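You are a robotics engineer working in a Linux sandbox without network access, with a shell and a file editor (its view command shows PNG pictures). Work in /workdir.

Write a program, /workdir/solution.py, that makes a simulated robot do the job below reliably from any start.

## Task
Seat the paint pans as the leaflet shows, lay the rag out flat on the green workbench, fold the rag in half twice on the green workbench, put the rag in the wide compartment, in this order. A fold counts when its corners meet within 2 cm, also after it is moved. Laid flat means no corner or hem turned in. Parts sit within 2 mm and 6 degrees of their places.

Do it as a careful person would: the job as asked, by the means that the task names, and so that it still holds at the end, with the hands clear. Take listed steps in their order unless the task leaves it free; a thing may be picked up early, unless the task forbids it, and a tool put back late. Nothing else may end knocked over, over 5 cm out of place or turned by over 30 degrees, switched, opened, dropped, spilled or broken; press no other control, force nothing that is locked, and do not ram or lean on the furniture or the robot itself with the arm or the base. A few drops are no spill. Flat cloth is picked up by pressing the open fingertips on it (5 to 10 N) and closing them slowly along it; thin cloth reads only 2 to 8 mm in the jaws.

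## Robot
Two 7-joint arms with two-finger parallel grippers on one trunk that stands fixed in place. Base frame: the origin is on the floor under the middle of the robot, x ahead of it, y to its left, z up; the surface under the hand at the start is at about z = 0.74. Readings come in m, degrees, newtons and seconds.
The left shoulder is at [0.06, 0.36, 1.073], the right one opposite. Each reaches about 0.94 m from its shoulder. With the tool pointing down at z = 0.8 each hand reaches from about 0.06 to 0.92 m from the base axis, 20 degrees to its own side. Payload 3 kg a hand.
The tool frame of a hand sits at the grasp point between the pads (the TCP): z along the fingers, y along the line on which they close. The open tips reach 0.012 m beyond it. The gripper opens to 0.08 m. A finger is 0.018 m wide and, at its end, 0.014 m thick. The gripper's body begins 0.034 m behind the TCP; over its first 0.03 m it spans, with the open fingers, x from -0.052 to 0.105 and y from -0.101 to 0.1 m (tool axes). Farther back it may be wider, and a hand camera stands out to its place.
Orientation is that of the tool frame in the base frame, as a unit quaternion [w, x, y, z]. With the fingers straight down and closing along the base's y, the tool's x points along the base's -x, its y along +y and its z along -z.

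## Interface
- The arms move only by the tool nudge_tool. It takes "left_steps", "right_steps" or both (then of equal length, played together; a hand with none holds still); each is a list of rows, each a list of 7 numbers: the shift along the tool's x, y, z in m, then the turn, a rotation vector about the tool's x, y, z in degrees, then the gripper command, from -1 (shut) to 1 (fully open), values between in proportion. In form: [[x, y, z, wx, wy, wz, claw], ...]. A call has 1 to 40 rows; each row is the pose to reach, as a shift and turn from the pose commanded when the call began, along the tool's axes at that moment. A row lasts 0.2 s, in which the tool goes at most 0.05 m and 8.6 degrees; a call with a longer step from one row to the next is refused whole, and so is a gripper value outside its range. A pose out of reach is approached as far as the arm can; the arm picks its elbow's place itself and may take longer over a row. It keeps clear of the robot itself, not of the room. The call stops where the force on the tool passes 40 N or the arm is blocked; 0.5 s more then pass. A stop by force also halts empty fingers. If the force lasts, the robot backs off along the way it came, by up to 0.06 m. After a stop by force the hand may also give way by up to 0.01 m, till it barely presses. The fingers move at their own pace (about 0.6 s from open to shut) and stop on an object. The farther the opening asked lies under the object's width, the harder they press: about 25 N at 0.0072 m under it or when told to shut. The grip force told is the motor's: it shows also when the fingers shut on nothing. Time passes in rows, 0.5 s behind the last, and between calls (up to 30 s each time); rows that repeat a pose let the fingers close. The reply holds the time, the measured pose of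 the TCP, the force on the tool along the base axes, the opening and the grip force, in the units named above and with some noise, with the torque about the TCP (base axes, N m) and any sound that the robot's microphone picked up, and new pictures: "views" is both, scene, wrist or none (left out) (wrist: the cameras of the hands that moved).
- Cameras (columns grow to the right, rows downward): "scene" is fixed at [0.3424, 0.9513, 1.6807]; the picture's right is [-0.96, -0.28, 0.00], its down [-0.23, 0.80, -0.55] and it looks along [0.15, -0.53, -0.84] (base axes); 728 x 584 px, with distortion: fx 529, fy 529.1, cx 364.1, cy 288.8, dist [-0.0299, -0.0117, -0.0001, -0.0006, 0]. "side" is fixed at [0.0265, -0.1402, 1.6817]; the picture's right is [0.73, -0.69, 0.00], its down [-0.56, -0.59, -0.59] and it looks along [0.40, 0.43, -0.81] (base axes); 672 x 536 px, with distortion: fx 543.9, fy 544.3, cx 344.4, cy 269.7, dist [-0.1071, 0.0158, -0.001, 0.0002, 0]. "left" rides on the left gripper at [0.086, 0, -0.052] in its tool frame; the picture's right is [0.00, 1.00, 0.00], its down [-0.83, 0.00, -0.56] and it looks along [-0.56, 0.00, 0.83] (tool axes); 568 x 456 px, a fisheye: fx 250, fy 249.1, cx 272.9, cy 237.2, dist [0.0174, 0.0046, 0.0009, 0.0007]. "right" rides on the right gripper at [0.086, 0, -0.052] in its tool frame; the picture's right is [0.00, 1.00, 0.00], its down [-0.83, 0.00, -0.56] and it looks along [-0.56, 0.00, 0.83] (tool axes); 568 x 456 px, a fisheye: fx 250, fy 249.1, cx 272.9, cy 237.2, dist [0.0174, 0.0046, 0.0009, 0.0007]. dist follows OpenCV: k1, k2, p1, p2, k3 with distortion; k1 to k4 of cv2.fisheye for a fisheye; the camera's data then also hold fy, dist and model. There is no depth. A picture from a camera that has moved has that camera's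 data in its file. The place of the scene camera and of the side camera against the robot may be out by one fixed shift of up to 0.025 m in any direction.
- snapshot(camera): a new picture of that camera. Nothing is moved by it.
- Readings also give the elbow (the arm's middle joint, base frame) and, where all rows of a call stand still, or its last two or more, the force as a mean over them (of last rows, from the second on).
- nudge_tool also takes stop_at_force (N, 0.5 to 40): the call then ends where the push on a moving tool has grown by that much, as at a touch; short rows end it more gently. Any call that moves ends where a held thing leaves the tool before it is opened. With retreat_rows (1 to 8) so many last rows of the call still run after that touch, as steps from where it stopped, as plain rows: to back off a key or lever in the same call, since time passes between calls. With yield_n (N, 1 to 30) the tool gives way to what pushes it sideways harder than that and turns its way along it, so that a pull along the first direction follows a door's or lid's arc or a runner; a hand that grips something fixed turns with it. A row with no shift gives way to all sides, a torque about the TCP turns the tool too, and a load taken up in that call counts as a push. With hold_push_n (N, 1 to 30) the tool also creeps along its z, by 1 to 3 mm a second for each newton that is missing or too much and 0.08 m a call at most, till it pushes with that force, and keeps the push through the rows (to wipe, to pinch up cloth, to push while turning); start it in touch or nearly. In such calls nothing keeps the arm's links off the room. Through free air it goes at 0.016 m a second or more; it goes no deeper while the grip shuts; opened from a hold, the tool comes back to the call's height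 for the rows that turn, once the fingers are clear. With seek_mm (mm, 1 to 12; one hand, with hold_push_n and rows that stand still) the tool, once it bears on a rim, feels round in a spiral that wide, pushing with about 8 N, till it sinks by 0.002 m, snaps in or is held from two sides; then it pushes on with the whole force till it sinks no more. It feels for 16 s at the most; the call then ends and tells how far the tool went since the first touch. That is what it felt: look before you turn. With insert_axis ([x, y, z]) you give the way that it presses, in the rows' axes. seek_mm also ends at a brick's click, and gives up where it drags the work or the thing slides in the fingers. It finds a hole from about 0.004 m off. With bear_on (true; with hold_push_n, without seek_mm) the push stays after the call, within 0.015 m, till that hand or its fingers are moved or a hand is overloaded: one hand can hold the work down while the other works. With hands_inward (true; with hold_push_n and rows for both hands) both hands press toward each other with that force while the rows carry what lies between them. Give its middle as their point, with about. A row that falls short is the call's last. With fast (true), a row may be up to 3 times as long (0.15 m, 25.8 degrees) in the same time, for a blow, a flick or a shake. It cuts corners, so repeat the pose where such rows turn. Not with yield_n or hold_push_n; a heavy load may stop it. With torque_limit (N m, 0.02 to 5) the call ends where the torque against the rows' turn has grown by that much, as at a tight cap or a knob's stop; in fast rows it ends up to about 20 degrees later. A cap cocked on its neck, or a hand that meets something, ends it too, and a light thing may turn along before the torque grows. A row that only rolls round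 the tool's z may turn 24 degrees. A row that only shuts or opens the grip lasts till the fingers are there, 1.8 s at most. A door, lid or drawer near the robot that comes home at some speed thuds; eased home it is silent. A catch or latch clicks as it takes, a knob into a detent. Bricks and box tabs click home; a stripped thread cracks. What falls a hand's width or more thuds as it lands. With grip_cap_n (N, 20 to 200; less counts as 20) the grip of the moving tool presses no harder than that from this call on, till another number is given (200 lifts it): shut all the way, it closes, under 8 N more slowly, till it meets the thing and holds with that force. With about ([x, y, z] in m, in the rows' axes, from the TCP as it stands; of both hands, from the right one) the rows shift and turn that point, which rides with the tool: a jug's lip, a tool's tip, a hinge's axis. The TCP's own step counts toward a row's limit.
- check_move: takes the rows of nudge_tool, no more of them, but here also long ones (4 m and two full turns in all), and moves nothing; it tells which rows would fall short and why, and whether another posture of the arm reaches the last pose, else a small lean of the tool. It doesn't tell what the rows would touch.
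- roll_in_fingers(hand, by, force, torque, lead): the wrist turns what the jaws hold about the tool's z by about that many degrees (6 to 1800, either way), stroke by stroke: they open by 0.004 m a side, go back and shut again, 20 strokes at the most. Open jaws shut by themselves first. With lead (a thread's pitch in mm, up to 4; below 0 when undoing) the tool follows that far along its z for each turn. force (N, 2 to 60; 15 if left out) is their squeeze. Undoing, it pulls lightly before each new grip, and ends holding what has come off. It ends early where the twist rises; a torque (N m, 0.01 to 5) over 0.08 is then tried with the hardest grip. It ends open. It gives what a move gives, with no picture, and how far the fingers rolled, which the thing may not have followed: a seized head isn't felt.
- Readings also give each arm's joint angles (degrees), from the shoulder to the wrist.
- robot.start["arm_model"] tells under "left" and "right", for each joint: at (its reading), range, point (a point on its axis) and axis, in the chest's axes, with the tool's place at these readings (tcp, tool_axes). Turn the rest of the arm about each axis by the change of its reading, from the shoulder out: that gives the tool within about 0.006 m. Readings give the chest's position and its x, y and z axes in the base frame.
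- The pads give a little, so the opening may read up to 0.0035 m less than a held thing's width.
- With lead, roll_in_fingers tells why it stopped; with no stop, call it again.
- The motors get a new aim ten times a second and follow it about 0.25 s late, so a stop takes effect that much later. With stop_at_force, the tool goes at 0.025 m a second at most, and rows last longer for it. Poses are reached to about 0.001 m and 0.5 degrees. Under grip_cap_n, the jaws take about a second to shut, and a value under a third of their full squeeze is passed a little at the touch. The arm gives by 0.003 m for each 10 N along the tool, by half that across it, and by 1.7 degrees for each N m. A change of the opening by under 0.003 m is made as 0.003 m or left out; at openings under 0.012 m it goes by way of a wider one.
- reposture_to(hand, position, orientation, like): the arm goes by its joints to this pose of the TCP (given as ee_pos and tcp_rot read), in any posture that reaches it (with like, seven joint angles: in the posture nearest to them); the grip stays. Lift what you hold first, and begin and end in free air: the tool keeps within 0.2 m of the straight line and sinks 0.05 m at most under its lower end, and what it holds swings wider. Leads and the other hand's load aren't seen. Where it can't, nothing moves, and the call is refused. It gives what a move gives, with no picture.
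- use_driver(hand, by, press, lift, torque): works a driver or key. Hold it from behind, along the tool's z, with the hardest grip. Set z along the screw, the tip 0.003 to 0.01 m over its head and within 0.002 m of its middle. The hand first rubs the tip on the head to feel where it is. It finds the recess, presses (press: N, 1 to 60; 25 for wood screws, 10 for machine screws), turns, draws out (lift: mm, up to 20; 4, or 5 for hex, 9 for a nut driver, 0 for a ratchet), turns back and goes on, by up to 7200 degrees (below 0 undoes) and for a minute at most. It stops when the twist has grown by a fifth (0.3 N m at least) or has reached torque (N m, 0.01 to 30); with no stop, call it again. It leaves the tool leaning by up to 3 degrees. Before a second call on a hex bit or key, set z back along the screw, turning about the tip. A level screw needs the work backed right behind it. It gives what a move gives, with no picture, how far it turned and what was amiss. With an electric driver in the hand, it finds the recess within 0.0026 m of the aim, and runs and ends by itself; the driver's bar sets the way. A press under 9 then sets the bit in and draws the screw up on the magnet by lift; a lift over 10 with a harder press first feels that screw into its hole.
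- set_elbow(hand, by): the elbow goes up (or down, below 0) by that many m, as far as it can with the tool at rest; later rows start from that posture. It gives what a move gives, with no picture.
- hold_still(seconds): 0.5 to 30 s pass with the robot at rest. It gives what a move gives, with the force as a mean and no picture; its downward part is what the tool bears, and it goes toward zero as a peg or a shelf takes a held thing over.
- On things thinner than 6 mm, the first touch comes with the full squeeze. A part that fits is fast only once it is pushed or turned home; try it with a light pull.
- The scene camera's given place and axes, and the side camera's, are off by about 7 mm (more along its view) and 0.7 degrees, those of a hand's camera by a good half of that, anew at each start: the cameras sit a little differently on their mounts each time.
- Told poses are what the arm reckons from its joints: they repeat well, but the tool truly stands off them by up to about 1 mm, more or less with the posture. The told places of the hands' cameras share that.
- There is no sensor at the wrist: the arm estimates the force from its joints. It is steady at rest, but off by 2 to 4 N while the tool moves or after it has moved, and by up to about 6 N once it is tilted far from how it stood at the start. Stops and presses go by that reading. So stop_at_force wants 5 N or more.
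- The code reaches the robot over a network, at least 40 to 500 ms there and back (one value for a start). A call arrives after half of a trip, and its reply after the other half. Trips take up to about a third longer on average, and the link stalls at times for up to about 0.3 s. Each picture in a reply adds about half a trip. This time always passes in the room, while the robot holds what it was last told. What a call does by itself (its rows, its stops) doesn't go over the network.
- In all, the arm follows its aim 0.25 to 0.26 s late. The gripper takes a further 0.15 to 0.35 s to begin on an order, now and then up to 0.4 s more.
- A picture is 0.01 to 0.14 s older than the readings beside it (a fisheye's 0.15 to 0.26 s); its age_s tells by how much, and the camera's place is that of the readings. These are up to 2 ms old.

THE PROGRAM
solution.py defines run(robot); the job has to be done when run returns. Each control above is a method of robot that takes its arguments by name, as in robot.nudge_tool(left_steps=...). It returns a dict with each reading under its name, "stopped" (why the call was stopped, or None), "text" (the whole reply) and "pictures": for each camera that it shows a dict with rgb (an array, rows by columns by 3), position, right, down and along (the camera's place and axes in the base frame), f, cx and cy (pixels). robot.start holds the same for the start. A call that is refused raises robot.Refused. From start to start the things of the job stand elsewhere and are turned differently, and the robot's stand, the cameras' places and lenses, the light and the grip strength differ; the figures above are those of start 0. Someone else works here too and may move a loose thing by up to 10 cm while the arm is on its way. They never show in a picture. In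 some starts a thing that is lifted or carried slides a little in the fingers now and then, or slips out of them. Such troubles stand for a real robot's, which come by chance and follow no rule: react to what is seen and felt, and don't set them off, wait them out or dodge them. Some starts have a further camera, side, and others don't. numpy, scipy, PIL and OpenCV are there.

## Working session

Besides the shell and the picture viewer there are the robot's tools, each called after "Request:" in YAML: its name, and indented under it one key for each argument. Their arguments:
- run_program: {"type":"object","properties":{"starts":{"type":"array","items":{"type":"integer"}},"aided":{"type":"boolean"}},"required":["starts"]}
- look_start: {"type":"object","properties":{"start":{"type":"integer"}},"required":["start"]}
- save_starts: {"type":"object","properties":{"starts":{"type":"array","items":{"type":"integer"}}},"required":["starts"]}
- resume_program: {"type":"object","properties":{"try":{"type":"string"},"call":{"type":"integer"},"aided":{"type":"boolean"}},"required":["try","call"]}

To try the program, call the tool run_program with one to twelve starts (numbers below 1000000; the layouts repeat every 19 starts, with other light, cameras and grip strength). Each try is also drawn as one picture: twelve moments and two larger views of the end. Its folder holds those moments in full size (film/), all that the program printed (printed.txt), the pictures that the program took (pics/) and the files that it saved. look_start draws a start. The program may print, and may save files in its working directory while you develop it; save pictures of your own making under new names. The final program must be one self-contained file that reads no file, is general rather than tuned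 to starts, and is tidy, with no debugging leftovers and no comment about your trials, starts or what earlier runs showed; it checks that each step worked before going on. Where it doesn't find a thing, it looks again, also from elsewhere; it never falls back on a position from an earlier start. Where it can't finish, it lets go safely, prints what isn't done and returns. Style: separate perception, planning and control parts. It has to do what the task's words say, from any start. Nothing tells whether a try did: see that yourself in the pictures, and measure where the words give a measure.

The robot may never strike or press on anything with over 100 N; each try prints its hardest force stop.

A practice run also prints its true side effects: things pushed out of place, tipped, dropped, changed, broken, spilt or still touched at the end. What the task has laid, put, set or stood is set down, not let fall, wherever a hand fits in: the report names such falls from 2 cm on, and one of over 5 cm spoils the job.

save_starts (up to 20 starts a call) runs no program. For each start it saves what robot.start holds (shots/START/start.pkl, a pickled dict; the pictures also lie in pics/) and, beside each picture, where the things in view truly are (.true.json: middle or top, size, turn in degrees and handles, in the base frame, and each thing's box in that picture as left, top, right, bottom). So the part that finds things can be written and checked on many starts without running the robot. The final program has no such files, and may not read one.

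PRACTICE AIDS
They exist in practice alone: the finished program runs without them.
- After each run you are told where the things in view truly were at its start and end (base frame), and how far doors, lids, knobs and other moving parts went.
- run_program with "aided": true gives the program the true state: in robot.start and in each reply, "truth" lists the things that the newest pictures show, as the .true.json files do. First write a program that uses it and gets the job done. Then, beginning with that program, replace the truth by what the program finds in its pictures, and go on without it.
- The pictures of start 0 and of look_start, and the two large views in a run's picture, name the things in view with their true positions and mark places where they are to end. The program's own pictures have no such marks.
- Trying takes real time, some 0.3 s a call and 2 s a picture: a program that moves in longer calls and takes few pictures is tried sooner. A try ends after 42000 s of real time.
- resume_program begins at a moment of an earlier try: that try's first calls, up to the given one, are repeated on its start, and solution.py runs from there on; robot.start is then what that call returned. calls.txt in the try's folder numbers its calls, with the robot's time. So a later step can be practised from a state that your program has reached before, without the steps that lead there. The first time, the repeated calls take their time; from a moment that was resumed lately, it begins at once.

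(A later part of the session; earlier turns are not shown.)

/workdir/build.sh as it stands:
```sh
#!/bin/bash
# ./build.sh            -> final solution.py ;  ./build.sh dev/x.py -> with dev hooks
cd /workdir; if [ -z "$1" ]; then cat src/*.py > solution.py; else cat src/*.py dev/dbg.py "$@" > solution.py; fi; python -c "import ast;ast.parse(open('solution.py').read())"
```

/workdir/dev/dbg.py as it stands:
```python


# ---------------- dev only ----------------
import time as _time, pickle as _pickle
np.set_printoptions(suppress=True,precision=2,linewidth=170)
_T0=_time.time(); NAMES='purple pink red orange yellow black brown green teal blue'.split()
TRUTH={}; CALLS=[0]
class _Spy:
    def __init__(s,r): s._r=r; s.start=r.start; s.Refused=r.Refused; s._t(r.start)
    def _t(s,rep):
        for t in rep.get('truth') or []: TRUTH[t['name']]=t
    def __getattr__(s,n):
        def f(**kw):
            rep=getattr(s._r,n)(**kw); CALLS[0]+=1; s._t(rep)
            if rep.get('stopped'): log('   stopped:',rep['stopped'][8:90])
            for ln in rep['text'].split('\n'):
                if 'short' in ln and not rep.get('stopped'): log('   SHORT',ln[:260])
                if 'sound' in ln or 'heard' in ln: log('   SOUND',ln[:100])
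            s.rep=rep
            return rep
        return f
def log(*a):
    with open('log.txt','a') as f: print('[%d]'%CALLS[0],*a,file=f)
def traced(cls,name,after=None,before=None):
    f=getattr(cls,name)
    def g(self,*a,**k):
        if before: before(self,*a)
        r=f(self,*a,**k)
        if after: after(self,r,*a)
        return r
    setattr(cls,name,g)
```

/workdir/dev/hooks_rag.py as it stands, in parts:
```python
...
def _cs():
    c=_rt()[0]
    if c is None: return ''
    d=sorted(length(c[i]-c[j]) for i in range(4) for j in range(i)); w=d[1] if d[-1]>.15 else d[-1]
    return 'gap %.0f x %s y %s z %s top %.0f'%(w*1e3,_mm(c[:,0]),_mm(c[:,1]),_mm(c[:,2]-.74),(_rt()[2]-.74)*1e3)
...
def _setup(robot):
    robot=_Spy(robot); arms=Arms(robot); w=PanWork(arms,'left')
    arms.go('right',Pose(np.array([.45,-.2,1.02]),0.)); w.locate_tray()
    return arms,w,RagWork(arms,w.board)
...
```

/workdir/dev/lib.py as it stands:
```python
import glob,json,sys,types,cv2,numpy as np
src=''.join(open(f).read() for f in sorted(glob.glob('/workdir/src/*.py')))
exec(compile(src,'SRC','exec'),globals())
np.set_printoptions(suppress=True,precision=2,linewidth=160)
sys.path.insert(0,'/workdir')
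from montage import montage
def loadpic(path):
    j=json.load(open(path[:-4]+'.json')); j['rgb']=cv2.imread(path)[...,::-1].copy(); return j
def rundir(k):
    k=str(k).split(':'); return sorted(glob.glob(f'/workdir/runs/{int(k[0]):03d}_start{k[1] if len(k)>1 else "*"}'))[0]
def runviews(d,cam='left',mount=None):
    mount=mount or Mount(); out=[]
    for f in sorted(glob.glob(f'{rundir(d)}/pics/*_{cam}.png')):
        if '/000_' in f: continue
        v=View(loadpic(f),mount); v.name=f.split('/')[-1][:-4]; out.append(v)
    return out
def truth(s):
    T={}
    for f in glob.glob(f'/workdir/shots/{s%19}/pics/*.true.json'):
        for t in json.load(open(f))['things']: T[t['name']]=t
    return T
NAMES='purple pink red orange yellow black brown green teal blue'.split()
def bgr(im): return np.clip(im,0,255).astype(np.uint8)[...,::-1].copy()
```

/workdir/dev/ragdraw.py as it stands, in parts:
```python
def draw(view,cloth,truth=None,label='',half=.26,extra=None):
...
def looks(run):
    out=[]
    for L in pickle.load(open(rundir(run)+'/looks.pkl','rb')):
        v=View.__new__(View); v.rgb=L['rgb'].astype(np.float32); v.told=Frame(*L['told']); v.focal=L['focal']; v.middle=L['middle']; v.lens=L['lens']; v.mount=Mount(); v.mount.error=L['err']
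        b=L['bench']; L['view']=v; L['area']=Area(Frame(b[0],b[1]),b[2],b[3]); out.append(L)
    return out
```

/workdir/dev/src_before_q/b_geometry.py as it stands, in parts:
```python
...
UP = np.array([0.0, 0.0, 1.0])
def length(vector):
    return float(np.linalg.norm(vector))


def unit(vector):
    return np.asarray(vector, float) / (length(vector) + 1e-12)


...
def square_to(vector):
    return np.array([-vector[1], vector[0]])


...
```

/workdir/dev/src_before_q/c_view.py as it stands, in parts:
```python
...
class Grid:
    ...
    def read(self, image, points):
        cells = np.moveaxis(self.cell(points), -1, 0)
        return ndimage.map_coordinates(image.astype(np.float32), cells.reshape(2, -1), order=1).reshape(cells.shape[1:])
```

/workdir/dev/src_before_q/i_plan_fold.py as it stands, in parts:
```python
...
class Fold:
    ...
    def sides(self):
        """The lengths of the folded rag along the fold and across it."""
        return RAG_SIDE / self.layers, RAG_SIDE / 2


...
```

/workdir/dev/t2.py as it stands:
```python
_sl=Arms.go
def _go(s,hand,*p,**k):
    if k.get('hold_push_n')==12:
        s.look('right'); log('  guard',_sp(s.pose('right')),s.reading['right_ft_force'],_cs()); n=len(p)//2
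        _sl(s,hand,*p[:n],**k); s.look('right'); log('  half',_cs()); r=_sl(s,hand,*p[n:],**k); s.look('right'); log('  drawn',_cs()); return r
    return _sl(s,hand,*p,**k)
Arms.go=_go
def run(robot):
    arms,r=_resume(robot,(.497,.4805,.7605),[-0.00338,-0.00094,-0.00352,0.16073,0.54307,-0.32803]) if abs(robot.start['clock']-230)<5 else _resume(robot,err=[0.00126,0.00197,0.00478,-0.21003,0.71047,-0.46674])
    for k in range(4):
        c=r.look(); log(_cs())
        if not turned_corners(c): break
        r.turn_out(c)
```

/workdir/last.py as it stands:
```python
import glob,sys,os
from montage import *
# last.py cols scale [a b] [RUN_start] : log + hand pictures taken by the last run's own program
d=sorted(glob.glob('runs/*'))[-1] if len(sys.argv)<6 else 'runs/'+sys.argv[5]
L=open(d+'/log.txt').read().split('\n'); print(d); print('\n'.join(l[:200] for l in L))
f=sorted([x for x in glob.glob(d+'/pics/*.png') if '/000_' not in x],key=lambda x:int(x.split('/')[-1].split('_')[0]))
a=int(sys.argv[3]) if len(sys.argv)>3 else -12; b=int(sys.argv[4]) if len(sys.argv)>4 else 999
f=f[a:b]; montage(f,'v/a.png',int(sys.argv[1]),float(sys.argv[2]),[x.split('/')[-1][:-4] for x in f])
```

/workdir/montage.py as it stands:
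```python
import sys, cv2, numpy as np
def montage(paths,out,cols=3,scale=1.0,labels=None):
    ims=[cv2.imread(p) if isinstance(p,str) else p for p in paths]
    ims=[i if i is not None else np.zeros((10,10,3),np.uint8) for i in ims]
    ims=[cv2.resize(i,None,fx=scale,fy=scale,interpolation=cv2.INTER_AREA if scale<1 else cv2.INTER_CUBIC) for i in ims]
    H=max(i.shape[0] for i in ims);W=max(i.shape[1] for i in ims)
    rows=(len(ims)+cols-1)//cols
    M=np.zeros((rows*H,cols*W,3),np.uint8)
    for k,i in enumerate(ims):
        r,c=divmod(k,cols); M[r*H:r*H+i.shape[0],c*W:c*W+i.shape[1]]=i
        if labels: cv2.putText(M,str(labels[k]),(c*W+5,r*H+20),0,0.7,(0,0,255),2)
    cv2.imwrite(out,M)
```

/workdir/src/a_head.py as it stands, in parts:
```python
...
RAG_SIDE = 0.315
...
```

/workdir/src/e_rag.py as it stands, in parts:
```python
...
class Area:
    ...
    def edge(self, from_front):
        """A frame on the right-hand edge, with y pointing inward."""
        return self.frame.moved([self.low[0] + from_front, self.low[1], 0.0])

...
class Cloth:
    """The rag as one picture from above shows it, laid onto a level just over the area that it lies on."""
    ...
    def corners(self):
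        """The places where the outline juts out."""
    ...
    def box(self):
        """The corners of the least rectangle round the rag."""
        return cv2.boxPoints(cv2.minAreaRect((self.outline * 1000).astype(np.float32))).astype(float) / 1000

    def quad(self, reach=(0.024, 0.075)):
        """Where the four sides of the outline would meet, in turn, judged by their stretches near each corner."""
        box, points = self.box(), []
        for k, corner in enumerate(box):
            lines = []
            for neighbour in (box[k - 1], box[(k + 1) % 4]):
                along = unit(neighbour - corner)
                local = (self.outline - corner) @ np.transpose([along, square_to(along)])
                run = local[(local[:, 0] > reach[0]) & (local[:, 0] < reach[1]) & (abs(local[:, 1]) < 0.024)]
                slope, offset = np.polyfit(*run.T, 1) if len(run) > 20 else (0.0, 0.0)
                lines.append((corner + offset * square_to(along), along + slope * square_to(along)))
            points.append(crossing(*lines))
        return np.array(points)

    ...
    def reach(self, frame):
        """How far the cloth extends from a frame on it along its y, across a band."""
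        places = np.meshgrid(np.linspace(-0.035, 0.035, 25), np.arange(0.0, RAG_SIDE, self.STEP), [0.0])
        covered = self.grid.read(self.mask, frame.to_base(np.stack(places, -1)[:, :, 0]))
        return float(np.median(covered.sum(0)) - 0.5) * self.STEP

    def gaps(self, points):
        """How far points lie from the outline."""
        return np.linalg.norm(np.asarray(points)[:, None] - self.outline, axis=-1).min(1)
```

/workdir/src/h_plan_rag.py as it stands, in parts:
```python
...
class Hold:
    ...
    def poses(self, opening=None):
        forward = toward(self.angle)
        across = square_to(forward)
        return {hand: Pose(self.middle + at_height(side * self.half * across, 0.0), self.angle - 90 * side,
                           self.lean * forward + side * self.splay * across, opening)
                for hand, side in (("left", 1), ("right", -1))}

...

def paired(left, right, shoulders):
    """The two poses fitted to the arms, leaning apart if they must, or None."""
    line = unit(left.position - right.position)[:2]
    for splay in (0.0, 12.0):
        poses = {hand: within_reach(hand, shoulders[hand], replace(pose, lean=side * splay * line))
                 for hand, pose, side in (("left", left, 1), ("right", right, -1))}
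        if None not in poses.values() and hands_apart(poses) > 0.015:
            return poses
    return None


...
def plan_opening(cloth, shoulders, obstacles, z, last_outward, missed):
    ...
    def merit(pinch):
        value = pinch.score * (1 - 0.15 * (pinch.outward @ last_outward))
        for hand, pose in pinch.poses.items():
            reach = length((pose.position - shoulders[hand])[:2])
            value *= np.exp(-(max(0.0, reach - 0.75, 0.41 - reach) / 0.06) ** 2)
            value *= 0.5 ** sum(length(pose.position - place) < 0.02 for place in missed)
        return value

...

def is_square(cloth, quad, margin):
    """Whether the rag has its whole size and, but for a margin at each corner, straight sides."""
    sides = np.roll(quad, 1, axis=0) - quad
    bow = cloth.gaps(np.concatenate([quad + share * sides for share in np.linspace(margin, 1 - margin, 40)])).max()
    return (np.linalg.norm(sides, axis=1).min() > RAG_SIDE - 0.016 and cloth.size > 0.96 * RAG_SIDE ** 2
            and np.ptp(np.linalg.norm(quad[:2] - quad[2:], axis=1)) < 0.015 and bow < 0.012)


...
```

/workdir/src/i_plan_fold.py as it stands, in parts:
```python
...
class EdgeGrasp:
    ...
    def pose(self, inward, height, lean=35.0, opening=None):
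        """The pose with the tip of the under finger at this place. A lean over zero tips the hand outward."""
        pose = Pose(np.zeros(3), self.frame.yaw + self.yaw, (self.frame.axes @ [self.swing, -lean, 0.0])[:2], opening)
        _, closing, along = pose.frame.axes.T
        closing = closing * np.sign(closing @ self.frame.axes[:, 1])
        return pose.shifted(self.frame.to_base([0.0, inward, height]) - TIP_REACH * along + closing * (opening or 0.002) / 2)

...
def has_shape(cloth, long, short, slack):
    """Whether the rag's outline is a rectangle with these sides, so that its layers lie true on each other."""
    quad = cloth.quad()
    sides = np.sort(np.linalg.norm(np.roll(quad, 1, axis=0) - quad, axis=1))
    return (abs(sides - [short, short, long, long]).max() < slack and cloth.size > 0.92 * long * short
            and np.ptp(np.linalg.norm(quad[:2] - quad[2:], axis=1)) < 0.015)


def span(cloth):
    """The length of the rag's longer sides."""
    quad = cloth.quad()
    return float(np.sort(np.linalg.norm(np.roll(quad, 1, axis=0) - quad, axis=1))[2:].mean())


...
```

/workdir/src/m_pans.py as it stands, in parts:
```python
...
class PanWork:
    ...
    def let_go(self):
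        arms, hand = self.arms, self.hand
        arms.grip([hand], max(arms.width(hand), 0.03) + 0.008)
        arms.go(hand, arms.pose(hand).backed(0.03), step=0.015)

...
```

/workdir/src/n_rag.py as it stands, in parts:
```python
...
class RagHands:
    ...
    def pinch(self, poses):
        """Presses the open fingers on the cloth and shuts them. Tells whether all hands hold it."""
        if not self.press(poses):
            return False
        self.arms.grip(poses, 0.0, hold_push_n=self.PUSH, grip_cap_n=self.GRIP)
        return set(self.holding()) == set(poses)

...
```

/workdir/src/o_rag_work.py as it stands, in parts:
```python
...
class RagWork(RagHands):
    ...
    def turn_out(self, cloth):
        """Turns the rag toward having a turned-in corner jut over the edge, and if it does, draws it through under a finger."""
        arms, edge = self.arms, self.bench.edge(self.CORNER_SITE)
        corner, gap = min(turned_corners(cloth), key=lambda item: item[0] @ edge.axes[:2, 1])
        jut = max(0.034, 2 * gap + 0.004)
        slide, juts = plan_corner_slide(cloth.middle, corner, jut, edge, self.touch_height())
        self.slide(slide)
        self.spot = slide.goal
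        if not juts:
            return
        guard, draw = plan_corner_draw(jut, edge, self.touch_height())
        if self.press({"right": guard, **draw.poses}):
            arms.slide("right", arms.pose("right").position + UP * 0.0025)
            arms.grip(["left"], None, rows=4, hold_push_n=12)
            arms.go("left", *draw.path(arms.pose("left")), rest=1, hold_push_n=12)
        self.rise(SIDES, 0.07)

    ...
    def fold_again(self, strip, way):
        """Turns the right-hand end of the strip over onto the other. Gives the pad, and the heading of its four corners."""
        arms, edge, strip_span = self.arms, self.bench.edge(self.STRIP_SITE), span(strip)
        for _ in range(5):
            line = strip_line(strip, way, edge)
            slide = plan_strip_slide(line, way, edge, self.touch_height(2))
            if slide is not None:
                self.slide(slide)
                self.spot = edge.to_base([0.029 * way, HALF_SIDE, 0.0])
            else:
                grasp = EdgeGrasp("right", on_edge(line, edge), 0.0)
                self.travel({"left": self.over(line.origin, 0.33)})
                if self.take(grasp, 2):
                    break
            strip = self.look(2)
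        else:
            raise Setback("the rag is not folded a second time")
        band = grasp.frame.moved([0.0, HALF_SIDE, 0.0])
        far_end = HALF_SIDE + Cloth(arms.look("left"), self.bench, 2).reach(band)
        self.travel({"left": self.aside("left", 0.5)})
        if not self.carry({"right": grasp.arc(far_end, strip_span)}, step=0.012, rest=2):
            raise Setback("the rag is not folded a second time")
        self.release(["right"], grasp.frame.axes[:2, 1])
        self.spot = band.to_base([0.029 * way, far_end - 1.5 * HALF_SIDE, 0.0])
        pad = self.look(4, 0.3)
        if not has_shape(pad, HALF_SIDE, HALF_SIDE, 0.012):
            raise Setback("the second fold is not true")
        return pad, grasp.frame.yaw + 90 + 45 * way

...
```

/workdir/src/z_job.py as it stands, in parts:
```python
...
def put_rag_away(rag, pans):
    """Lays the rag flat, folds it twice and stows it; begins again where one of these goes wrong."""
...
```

View /workdir/v/a.png

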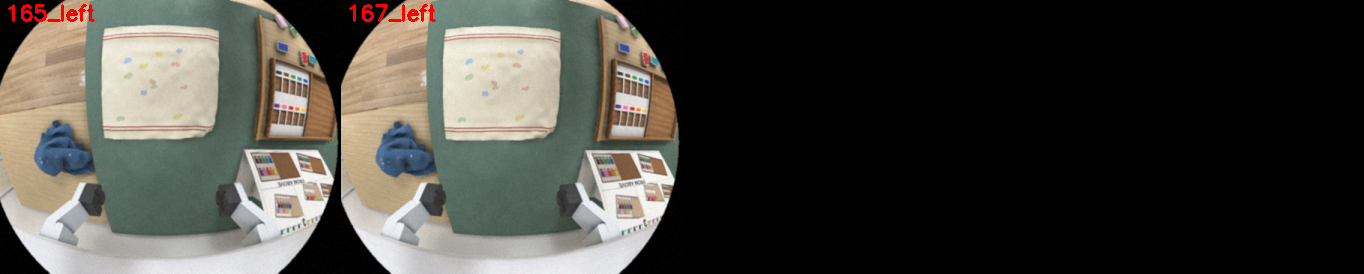

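```bash
cd /workdir && python - <<'E'
exec(open('/workdir/dev/lib.py').read()); exec(open('/workdir/dev/ragdraw.py').read())
ims=[]
for r,i in [('36:21',8),('28:14',6),('28:5',10),('36:19',6),('28:17',11),('36:27',5),('28:0',4),('28:16',7)]:
    l=looks(r)[i]; c=Cloth(l['view'],l['area']); 
    for q in (c.box(),c.quad((.05,.12))):
        s=np.roll(q,1,0)-q; print(r,i,np.round(np.linalg.norm(s,axis=1)*1e3),np.round(c.gaps(q)*1e3),np.round([c.gaps([p+t*d for t in np.linspace(.2,.8,20)]).max()*1e3 for p,d in zip(q,s)]),'%.2f'%(c.size/.315**2))
    ims.append(draw(l['view'],c,l['truth'][0],f"{r}/{i}",half=.2))
montage(ims,'v/a.png',4,.85)
E
```

```text
36:21 8 [317. 317. 317. 317.] [ 5.  7.  5. 31.] [5. 3. 3. 9.] 0.98
36:21 8 [299. 309. 317. 310.] [ 3.  4.  5. 13.] [ 5.  3.  1. 10.] 0.98
28:14 6 [316. 319. 316. 319.] [ 4. 18.  8.  6.] [ 3. 12.  4.  4.] 0.98
28:14 6 [316. 313. 291. 316.] [4. 0. 4. 3.] [3. 6. 1. 2.] 0.98
28:5 10 [320. 314. 320. 314.] [ 3.  7. 29.  7.] [4. 6. 7. 3.] 0.98
28:5 10 [313. 310. 309. 298.] [ 1.  1. 14.  6.] [1. 5. 9. 2.] 0.98
36:19 6 [318. 320. 318. 320.] [ 9.  6.  4. 23.] [ 6.  8.  4. 19.] 0.98
36:19 6 [278. 316. 318. 314.] [1. 3. 3. 6.] [ 1.  1.  2. 12.] 0.98
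28:17 11 [317. 320. 317. 320.] [ 6. 23. 10.  3.] [ 2. 20.  9.  7.] 0.97
28:17 11 [316. 309. 277. 317.] [3. 1. 2. 2.] [3. 9. 2. 3.] 0.97
36:27 5 [315. 318. 315. 318.] [ 4.  3. 13. 22.] [25.  2.  5.  3.] 0.96
36:27 5 [313. 319. 313. 276.] [6. 2. 7. 1.] [5. 2. 5. 3.] 0.96
28:0 4 [313. 318. 313. 318.] [ 7.  9. 25. 24.] [ 4.  4.  5. 18.] 0.95
28:0 4 [308. 316. 283. 312.] [ 5.  3.  2. 17.] [4. 3. 5. 8.] 0.95
28:16 7 [312. 323. 312. 323.] [ 8. 11. 14. 13.] [4. 5. 7. 5.] 0.98
28:16 7 [304. 317. 294. 317.] [ 5.  3. 11.  4.] [6. 4. 8. 7.] 0.98
```

View /workdir/v/a.png

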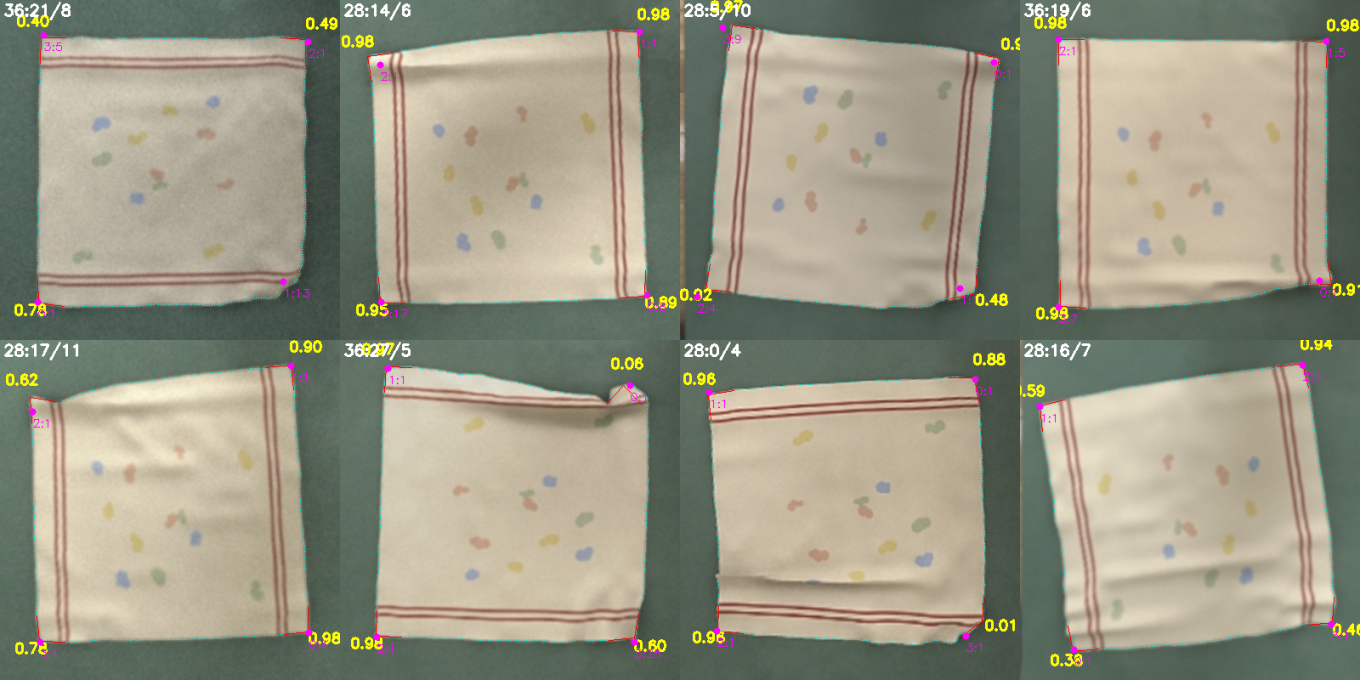

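```bash
cd /workdir && python - <<'E'
def sub(path,a,b):
    s=open(path).read(); assert s.count(a)==1,(path,a,s.count(a)); open(path,'w').write(s.replace(a,b))
s=open('src/h_plan_rag.py').read(); s=s[:s.index('def is_square(cloth')]
s+='''def side_lengths(corners):
    return np.linalg.norm(np.roll(corners, 1, axis=0) - corners, axis=1)


def skew(corners):
    """By how much the diagonals differ."""
    return float(np.ptp(np.linalg.norm(corners[:2] - corners[2:], axis=1)))


def is_flat(cloth):
    """Whether the rag has its whole size, straight sides and sharp corners, so that nothing is turned in."""
    quad = cloth.quad()
    hems = np.concatenate([quad + share * (np.roll(quad, 1, axis=0) - quad) for share in np.linspace(0.1, 0.9, 40)])
    return (cloth.size > 0.97 * RAG_SIDE ** 2 and side_lengths(quad).min() > RAG_SIDE - 0.016 and skew(quad) < 0.015
            and cloth.gaps(hems).max() < 0.012 and cloth.gaps(quad).max() < 0.009)


def turned_corners(cloth):
    """Of a rag that lies open but for its corners: where the faulty ones belong, and how far the outline is from there."""
    box = cloth.box()
    gaps = cloth.gaps(box)
    if cloth.size < 0.965 * RAG_SIDE ** 2 or abs(side_lengths(box) - RAG_SIDE).max() > 0.012 or gaps.max() > 0.034:
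        return []
    faulty = (gaps > 0.015) | (cloth.gaps(cloth.quad()) >= 0.009)
    return list(zip(box[faulty], gaps[faulty]))
'''
open('src/h_plan_rag.py','w').write(s)
sub('src/e_rag.py','def quad(self, reach=(0.024, 0.075)):','def quad(self):')
sub('src/e_rag.py','(local[:, 0] > reach[0]) & (local[:, 0] < reach[1])','(local[:, 0] > 0.024) & (local[:, 0] < 0.075)')
sub('src/o_rag_work.py','jut = max(0.034, 2 * gap + 0.004)','jut = float(np.clip(2 * gap, 0.036, 0.06))')
sub('src/i_plan_fold.py','''    sides = np.sort(np.linalg.norm(np.roll(quad, 1, axis=0) - quad, axis=1))
    return (abs(sides - [short, short, long, long]).max() < slack and cloth.size > 0.92 * long * short
            and np.ptp(np.linalg.norm(quad[:2] - quad[2:], axis=1)) < 0.015)


def span(cloth):
    """The length of the rag's longer sides."""
    quad = cloth.quad()
    return float(np.sort(np.linalg.norm(np.roll(quad, 1, axis=0) - quad, axis=1))[2:].mean())
''','''    misfit = abs(np.sort(side_lengths(quad)) - [short, short, long, long]).max()
    return misfit < slack and skew(quad) < 0.015 and cloth.size > 0.92 * long * short
''')
sub('src/o_rag_work.py','''        arms, edge, strip_span = self.arms, self.bench.edge(self.STRIP_SITE), span(strip)
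''','''        arms, edge = self.arms, self.bench.edge(self.STRIP_SITE)
        span = np.sort(side_lengths(strip.quad()))[2:].mean()
''')
sub('src/o_rag_work.py','strip_span','span')
sub('dev/t2.py','if not turned_corners(c): break','if is_flat(c) or not turned_corners(c): break')
E
./build.sh dev/hooks_rag.py dev/t2.py; python - <<'E'
exec(open('/workdir/dev/lib.py').read()); exec(open('/workdir/dev/ragdraw.py').read())
for r in ['36:21','28:0','28:18','36:27','36:32','28:16']:
    out=[]
    for i,l in enumerate(looks(r)):
        if l['truth'][1] and l['truth'][1]>.93:
            c=Cloth(l['view'],l['area']); out.append('%d:%.2f/%s'%(i,l['truth'][1],'F' if is_flat(c) else ','.join('%.0f'%(g*1e3) for p,g in turned_corners(c)) or '-'))
    print(r,*out)
E
```

```text
36:21 8:0.97/31
28:0 3:0.99/F 4:0.96/- 5:0.96/- 6:0.99/- 7:0.97/11 9:0.98/F 10:1.00/16 11:1.00/17 12:1.00/17
28:18 3:0.99/F 5:1.00/15 6:1.00/15 7:1.00/15 9:0.98/27 10:1.00/20 11:1.00/19 12:0.95/- 13:1.00/17
36:27 4:0.98/17 5:0.94/- 6:0.95/- 7:0.99/- 8:1.00/F
36:32 4:0.99/17 5:1.00/15 6:0.96/- 7:1.00/15,16 8:0.97/17,16
28:16 3:0.98/F 4:0.99/F 5:0.99/F 6:0.98/- 7:0.97/- 8:1.00/F 9:1.00/F 10:0.96/20 11:1.00/F 12:0.98/- 13:1.00/F
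```

Request:
resume_program:
  try: "036_start21"
  call: 126
  aided: true

```text
start 21: the program ran to its end; ended at 441 s after 33 calls; force stops 0; side effects: none; picture: runs/047_start21/film.png
truly, at the start (base frame, m): yellow paint pan middle [0.408, 0.63, 0.756], turned 1.0 degrees; orange paint pan middle [0.317, 0.537, 0.755], turned -81.0 degrees; red paint pan middle [0.415, 0.492, 0.756], turned 101.0 degrees; pink paint pan middle [0.312, 0.392, 0.754], turned -71.0 degrees; purple paint pan middle [0.308, 0.742, 0.753], turned -102.0 degrees; blue paint pan middle [0.408, 0.384, 0.756], turned 3.0 degrees; teal paint pan middle [0.408, 0.548, 0.756], turned -3.0 degrees; green paint pan middle [0.323, 0.456, 0.756], turned 42.0 degrees; brown paint pan middle [0.321, 0.612, 0.756], turned -33.0 degrees; black paint pan middle [0.408, 0.712, 0.756], turned -2.0 degrees; rag middle [0.469, 0.021, 0.766], its own corners [[0.504, 0.051, 0.754], [0.444, 0.113, 0.758], [0.506, 0.076, 0.799], [0.457, -0.073, 0.741]], 20% lying open; green workbench top [0.707, 0.518, 0.74], turned 90.0 degrees; wide compartment top [0.577, 0.641, 0.755], turned 90.0 degrees
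truly, at the end (base frame, m): yellow paint pan middle [0.408, 0.63, 0.756], turned 1.0 degrees; orange paint pan middle [0.317, 0.537, 0.755], turned -81.0 degrees; red paint pan middle [0.415, 0.492, 0.756], turned 101.0 degrees; pink paint pan middle [0.312, 0.392, 0.754], turned -71.0 degrees; purple paint pan middle [0.308, 0.742, 0.753], turned -102.0 degrees; blue paint pan middle [0.408, 0.384, 0.756], turned 3.0 degrees; teal paint pan middle [0.408, 0.548, 0.756], turned -3.0 degrees; green paint pan middle [0.323, 0.456, 0.756], turned 42.0 degrees; brown paint pan middle [0.321, 0.612, 0.756], turned -33.0 degrees; black paint pan middle [0.408, 0.712, 0.756], turned -2.0 degrees; rag middle [0.538, 0.046, 0.742], its own corners [[0.332, 0.04, 0.741], [0.54, -0.168, 0.754], [0.741, 0.036, 0.741], [0.537, 0.269, 0.745]], 91% lying open; green workbench top [0.707, 0.518, 0.74], turned 90.0 degrees; wide compartment top [0.577, 0.641, 0.755], turned 90.0 degrees; blue t-shirt middle [0.765, -0.329, 0.735], its own corners (two of the hem, then the upper outer ends) [[0.77, -0.248, 0.702], [0.788, -0.324, 0.701], [0.667, -0.345, 0.701], [0.838, -0.268, 0.703]], the middle of its top edge [0.712, -0.421, 0.702], 17% lying open
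```

```bash
cd /workdir && python last.py 4 0.6 -12
```

```text
runs/047_start21
[2] look 0 L1 size 0.98 [301 312 316 300]  open 0.97 0.753 ears [31] t 372
[2] gap 288 x [709 682 402 396] y [-149  137  170 -140] z [ 1 13  1  5] top 13
[2]   slide [554   7] [565  48] -90
[11] look 1 L1 size 0.98 [317 311 299 298]  open 0.97 0.755 ears [34] t 399
[11] gap 289 x [410 697 727 415] y [-110  -77  199  198] z [ 1 15  1  4] top 15
[11]   slide [566  46] [535 -28] -45
[24]   guard [ 534 -188  754] y90 [0.3, -1.7, 0.3] gap 290 x [318 540 761 537] y [ -35 -217  -29  187] z [ 1 -4  1  4] top 8
[26]   half gap 295 x [324 542 750 539] y [  -9 -207  -11  221] z [1 6 1 4] top 8
[28]   drawn gap 308 x [333 540 741 539] y [  34 -194   31  268] z [1 1 1 4] top 11
[33] look 2 L1 size 0.91 [309 296 322 295]  open 0.91 0.754 ears [] t 441
[33] gap 294 x [332 540 741 537] y [  40 -168   36  269] z [ 1 14  1  5] top 14
```

View /workdir/v/a.png

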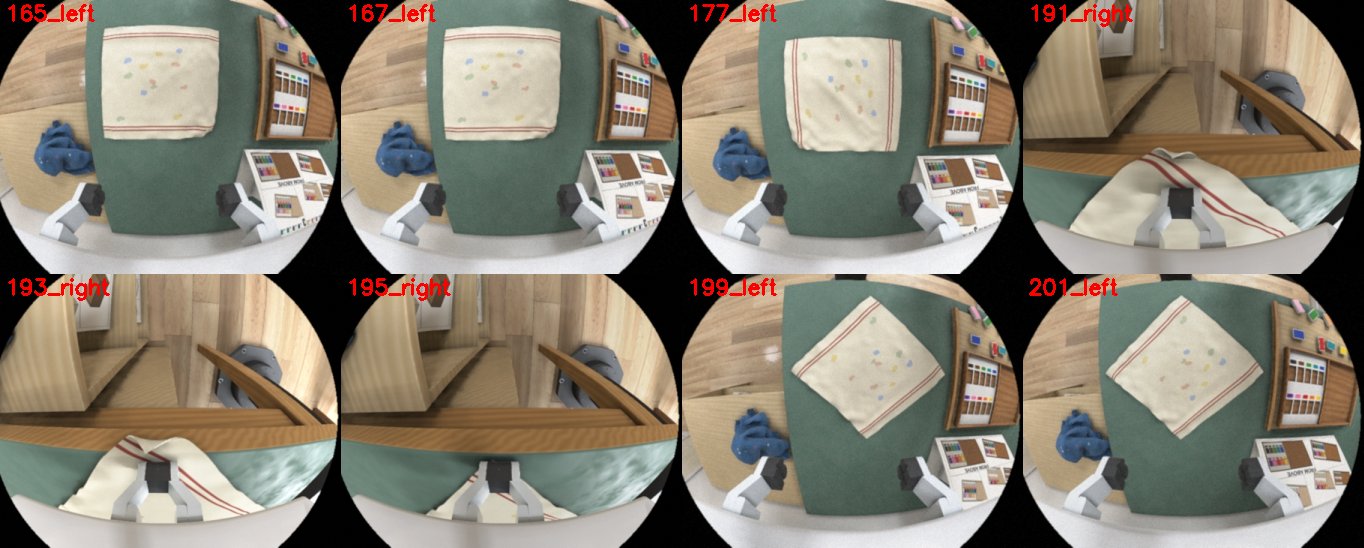

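```bash
cd /workdir && python - <<'E'
def sub(path,a,b):
    s=open(path).read(); assert s.count(a)==1,(path,a,s.count(a)); open(path,'w').write(s.replace(a,b))
sub('src/o_rag_work.py','position + UP * 0.0025)','position + UP * 0.004)')
sub('src/h_plan_rag.py','''            value *= 0.5 ** sum(length(pose.position - place) < 0.02 for place in missed)
        return value''','''            value *= 0.35 ** sum(length(pose.position - place) < 0.02 for place in missed)
        return value * (0.4 if is_under_forearm(pinch.poses, shoulders) else 1.0)''')
sub('src/h_plan_rag.py','''def paired(left''','''def is_under_forearm(poses, shoulders):
    """Whether the left hand stands where the right arm has to pass low over it."""
    if len(poses) < 2:
        return False
    arm = unit((poses["right"].position - shoulders["right"])[:2])
    offset = (poses["left"].position - poses["right"].position)[:2]
    return offset @ arm < -0.06 and offset @ square_to(arm) < 0.175


def paired(left''')
E
cat > dev/t3.py <<'E'
def run(robot):
    arms,w,r=_setup(robot)
    try: put_rag_away(r,w); log('== DONE',_cs(),'t %.0f'%arms.reading['clock'])
    except Unfinished as e: log('== UNFINISHED',e); r.let_go()
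E
./build.sh dev/hooks_rag.py dev/t3.py
```

```text
(no output)
```

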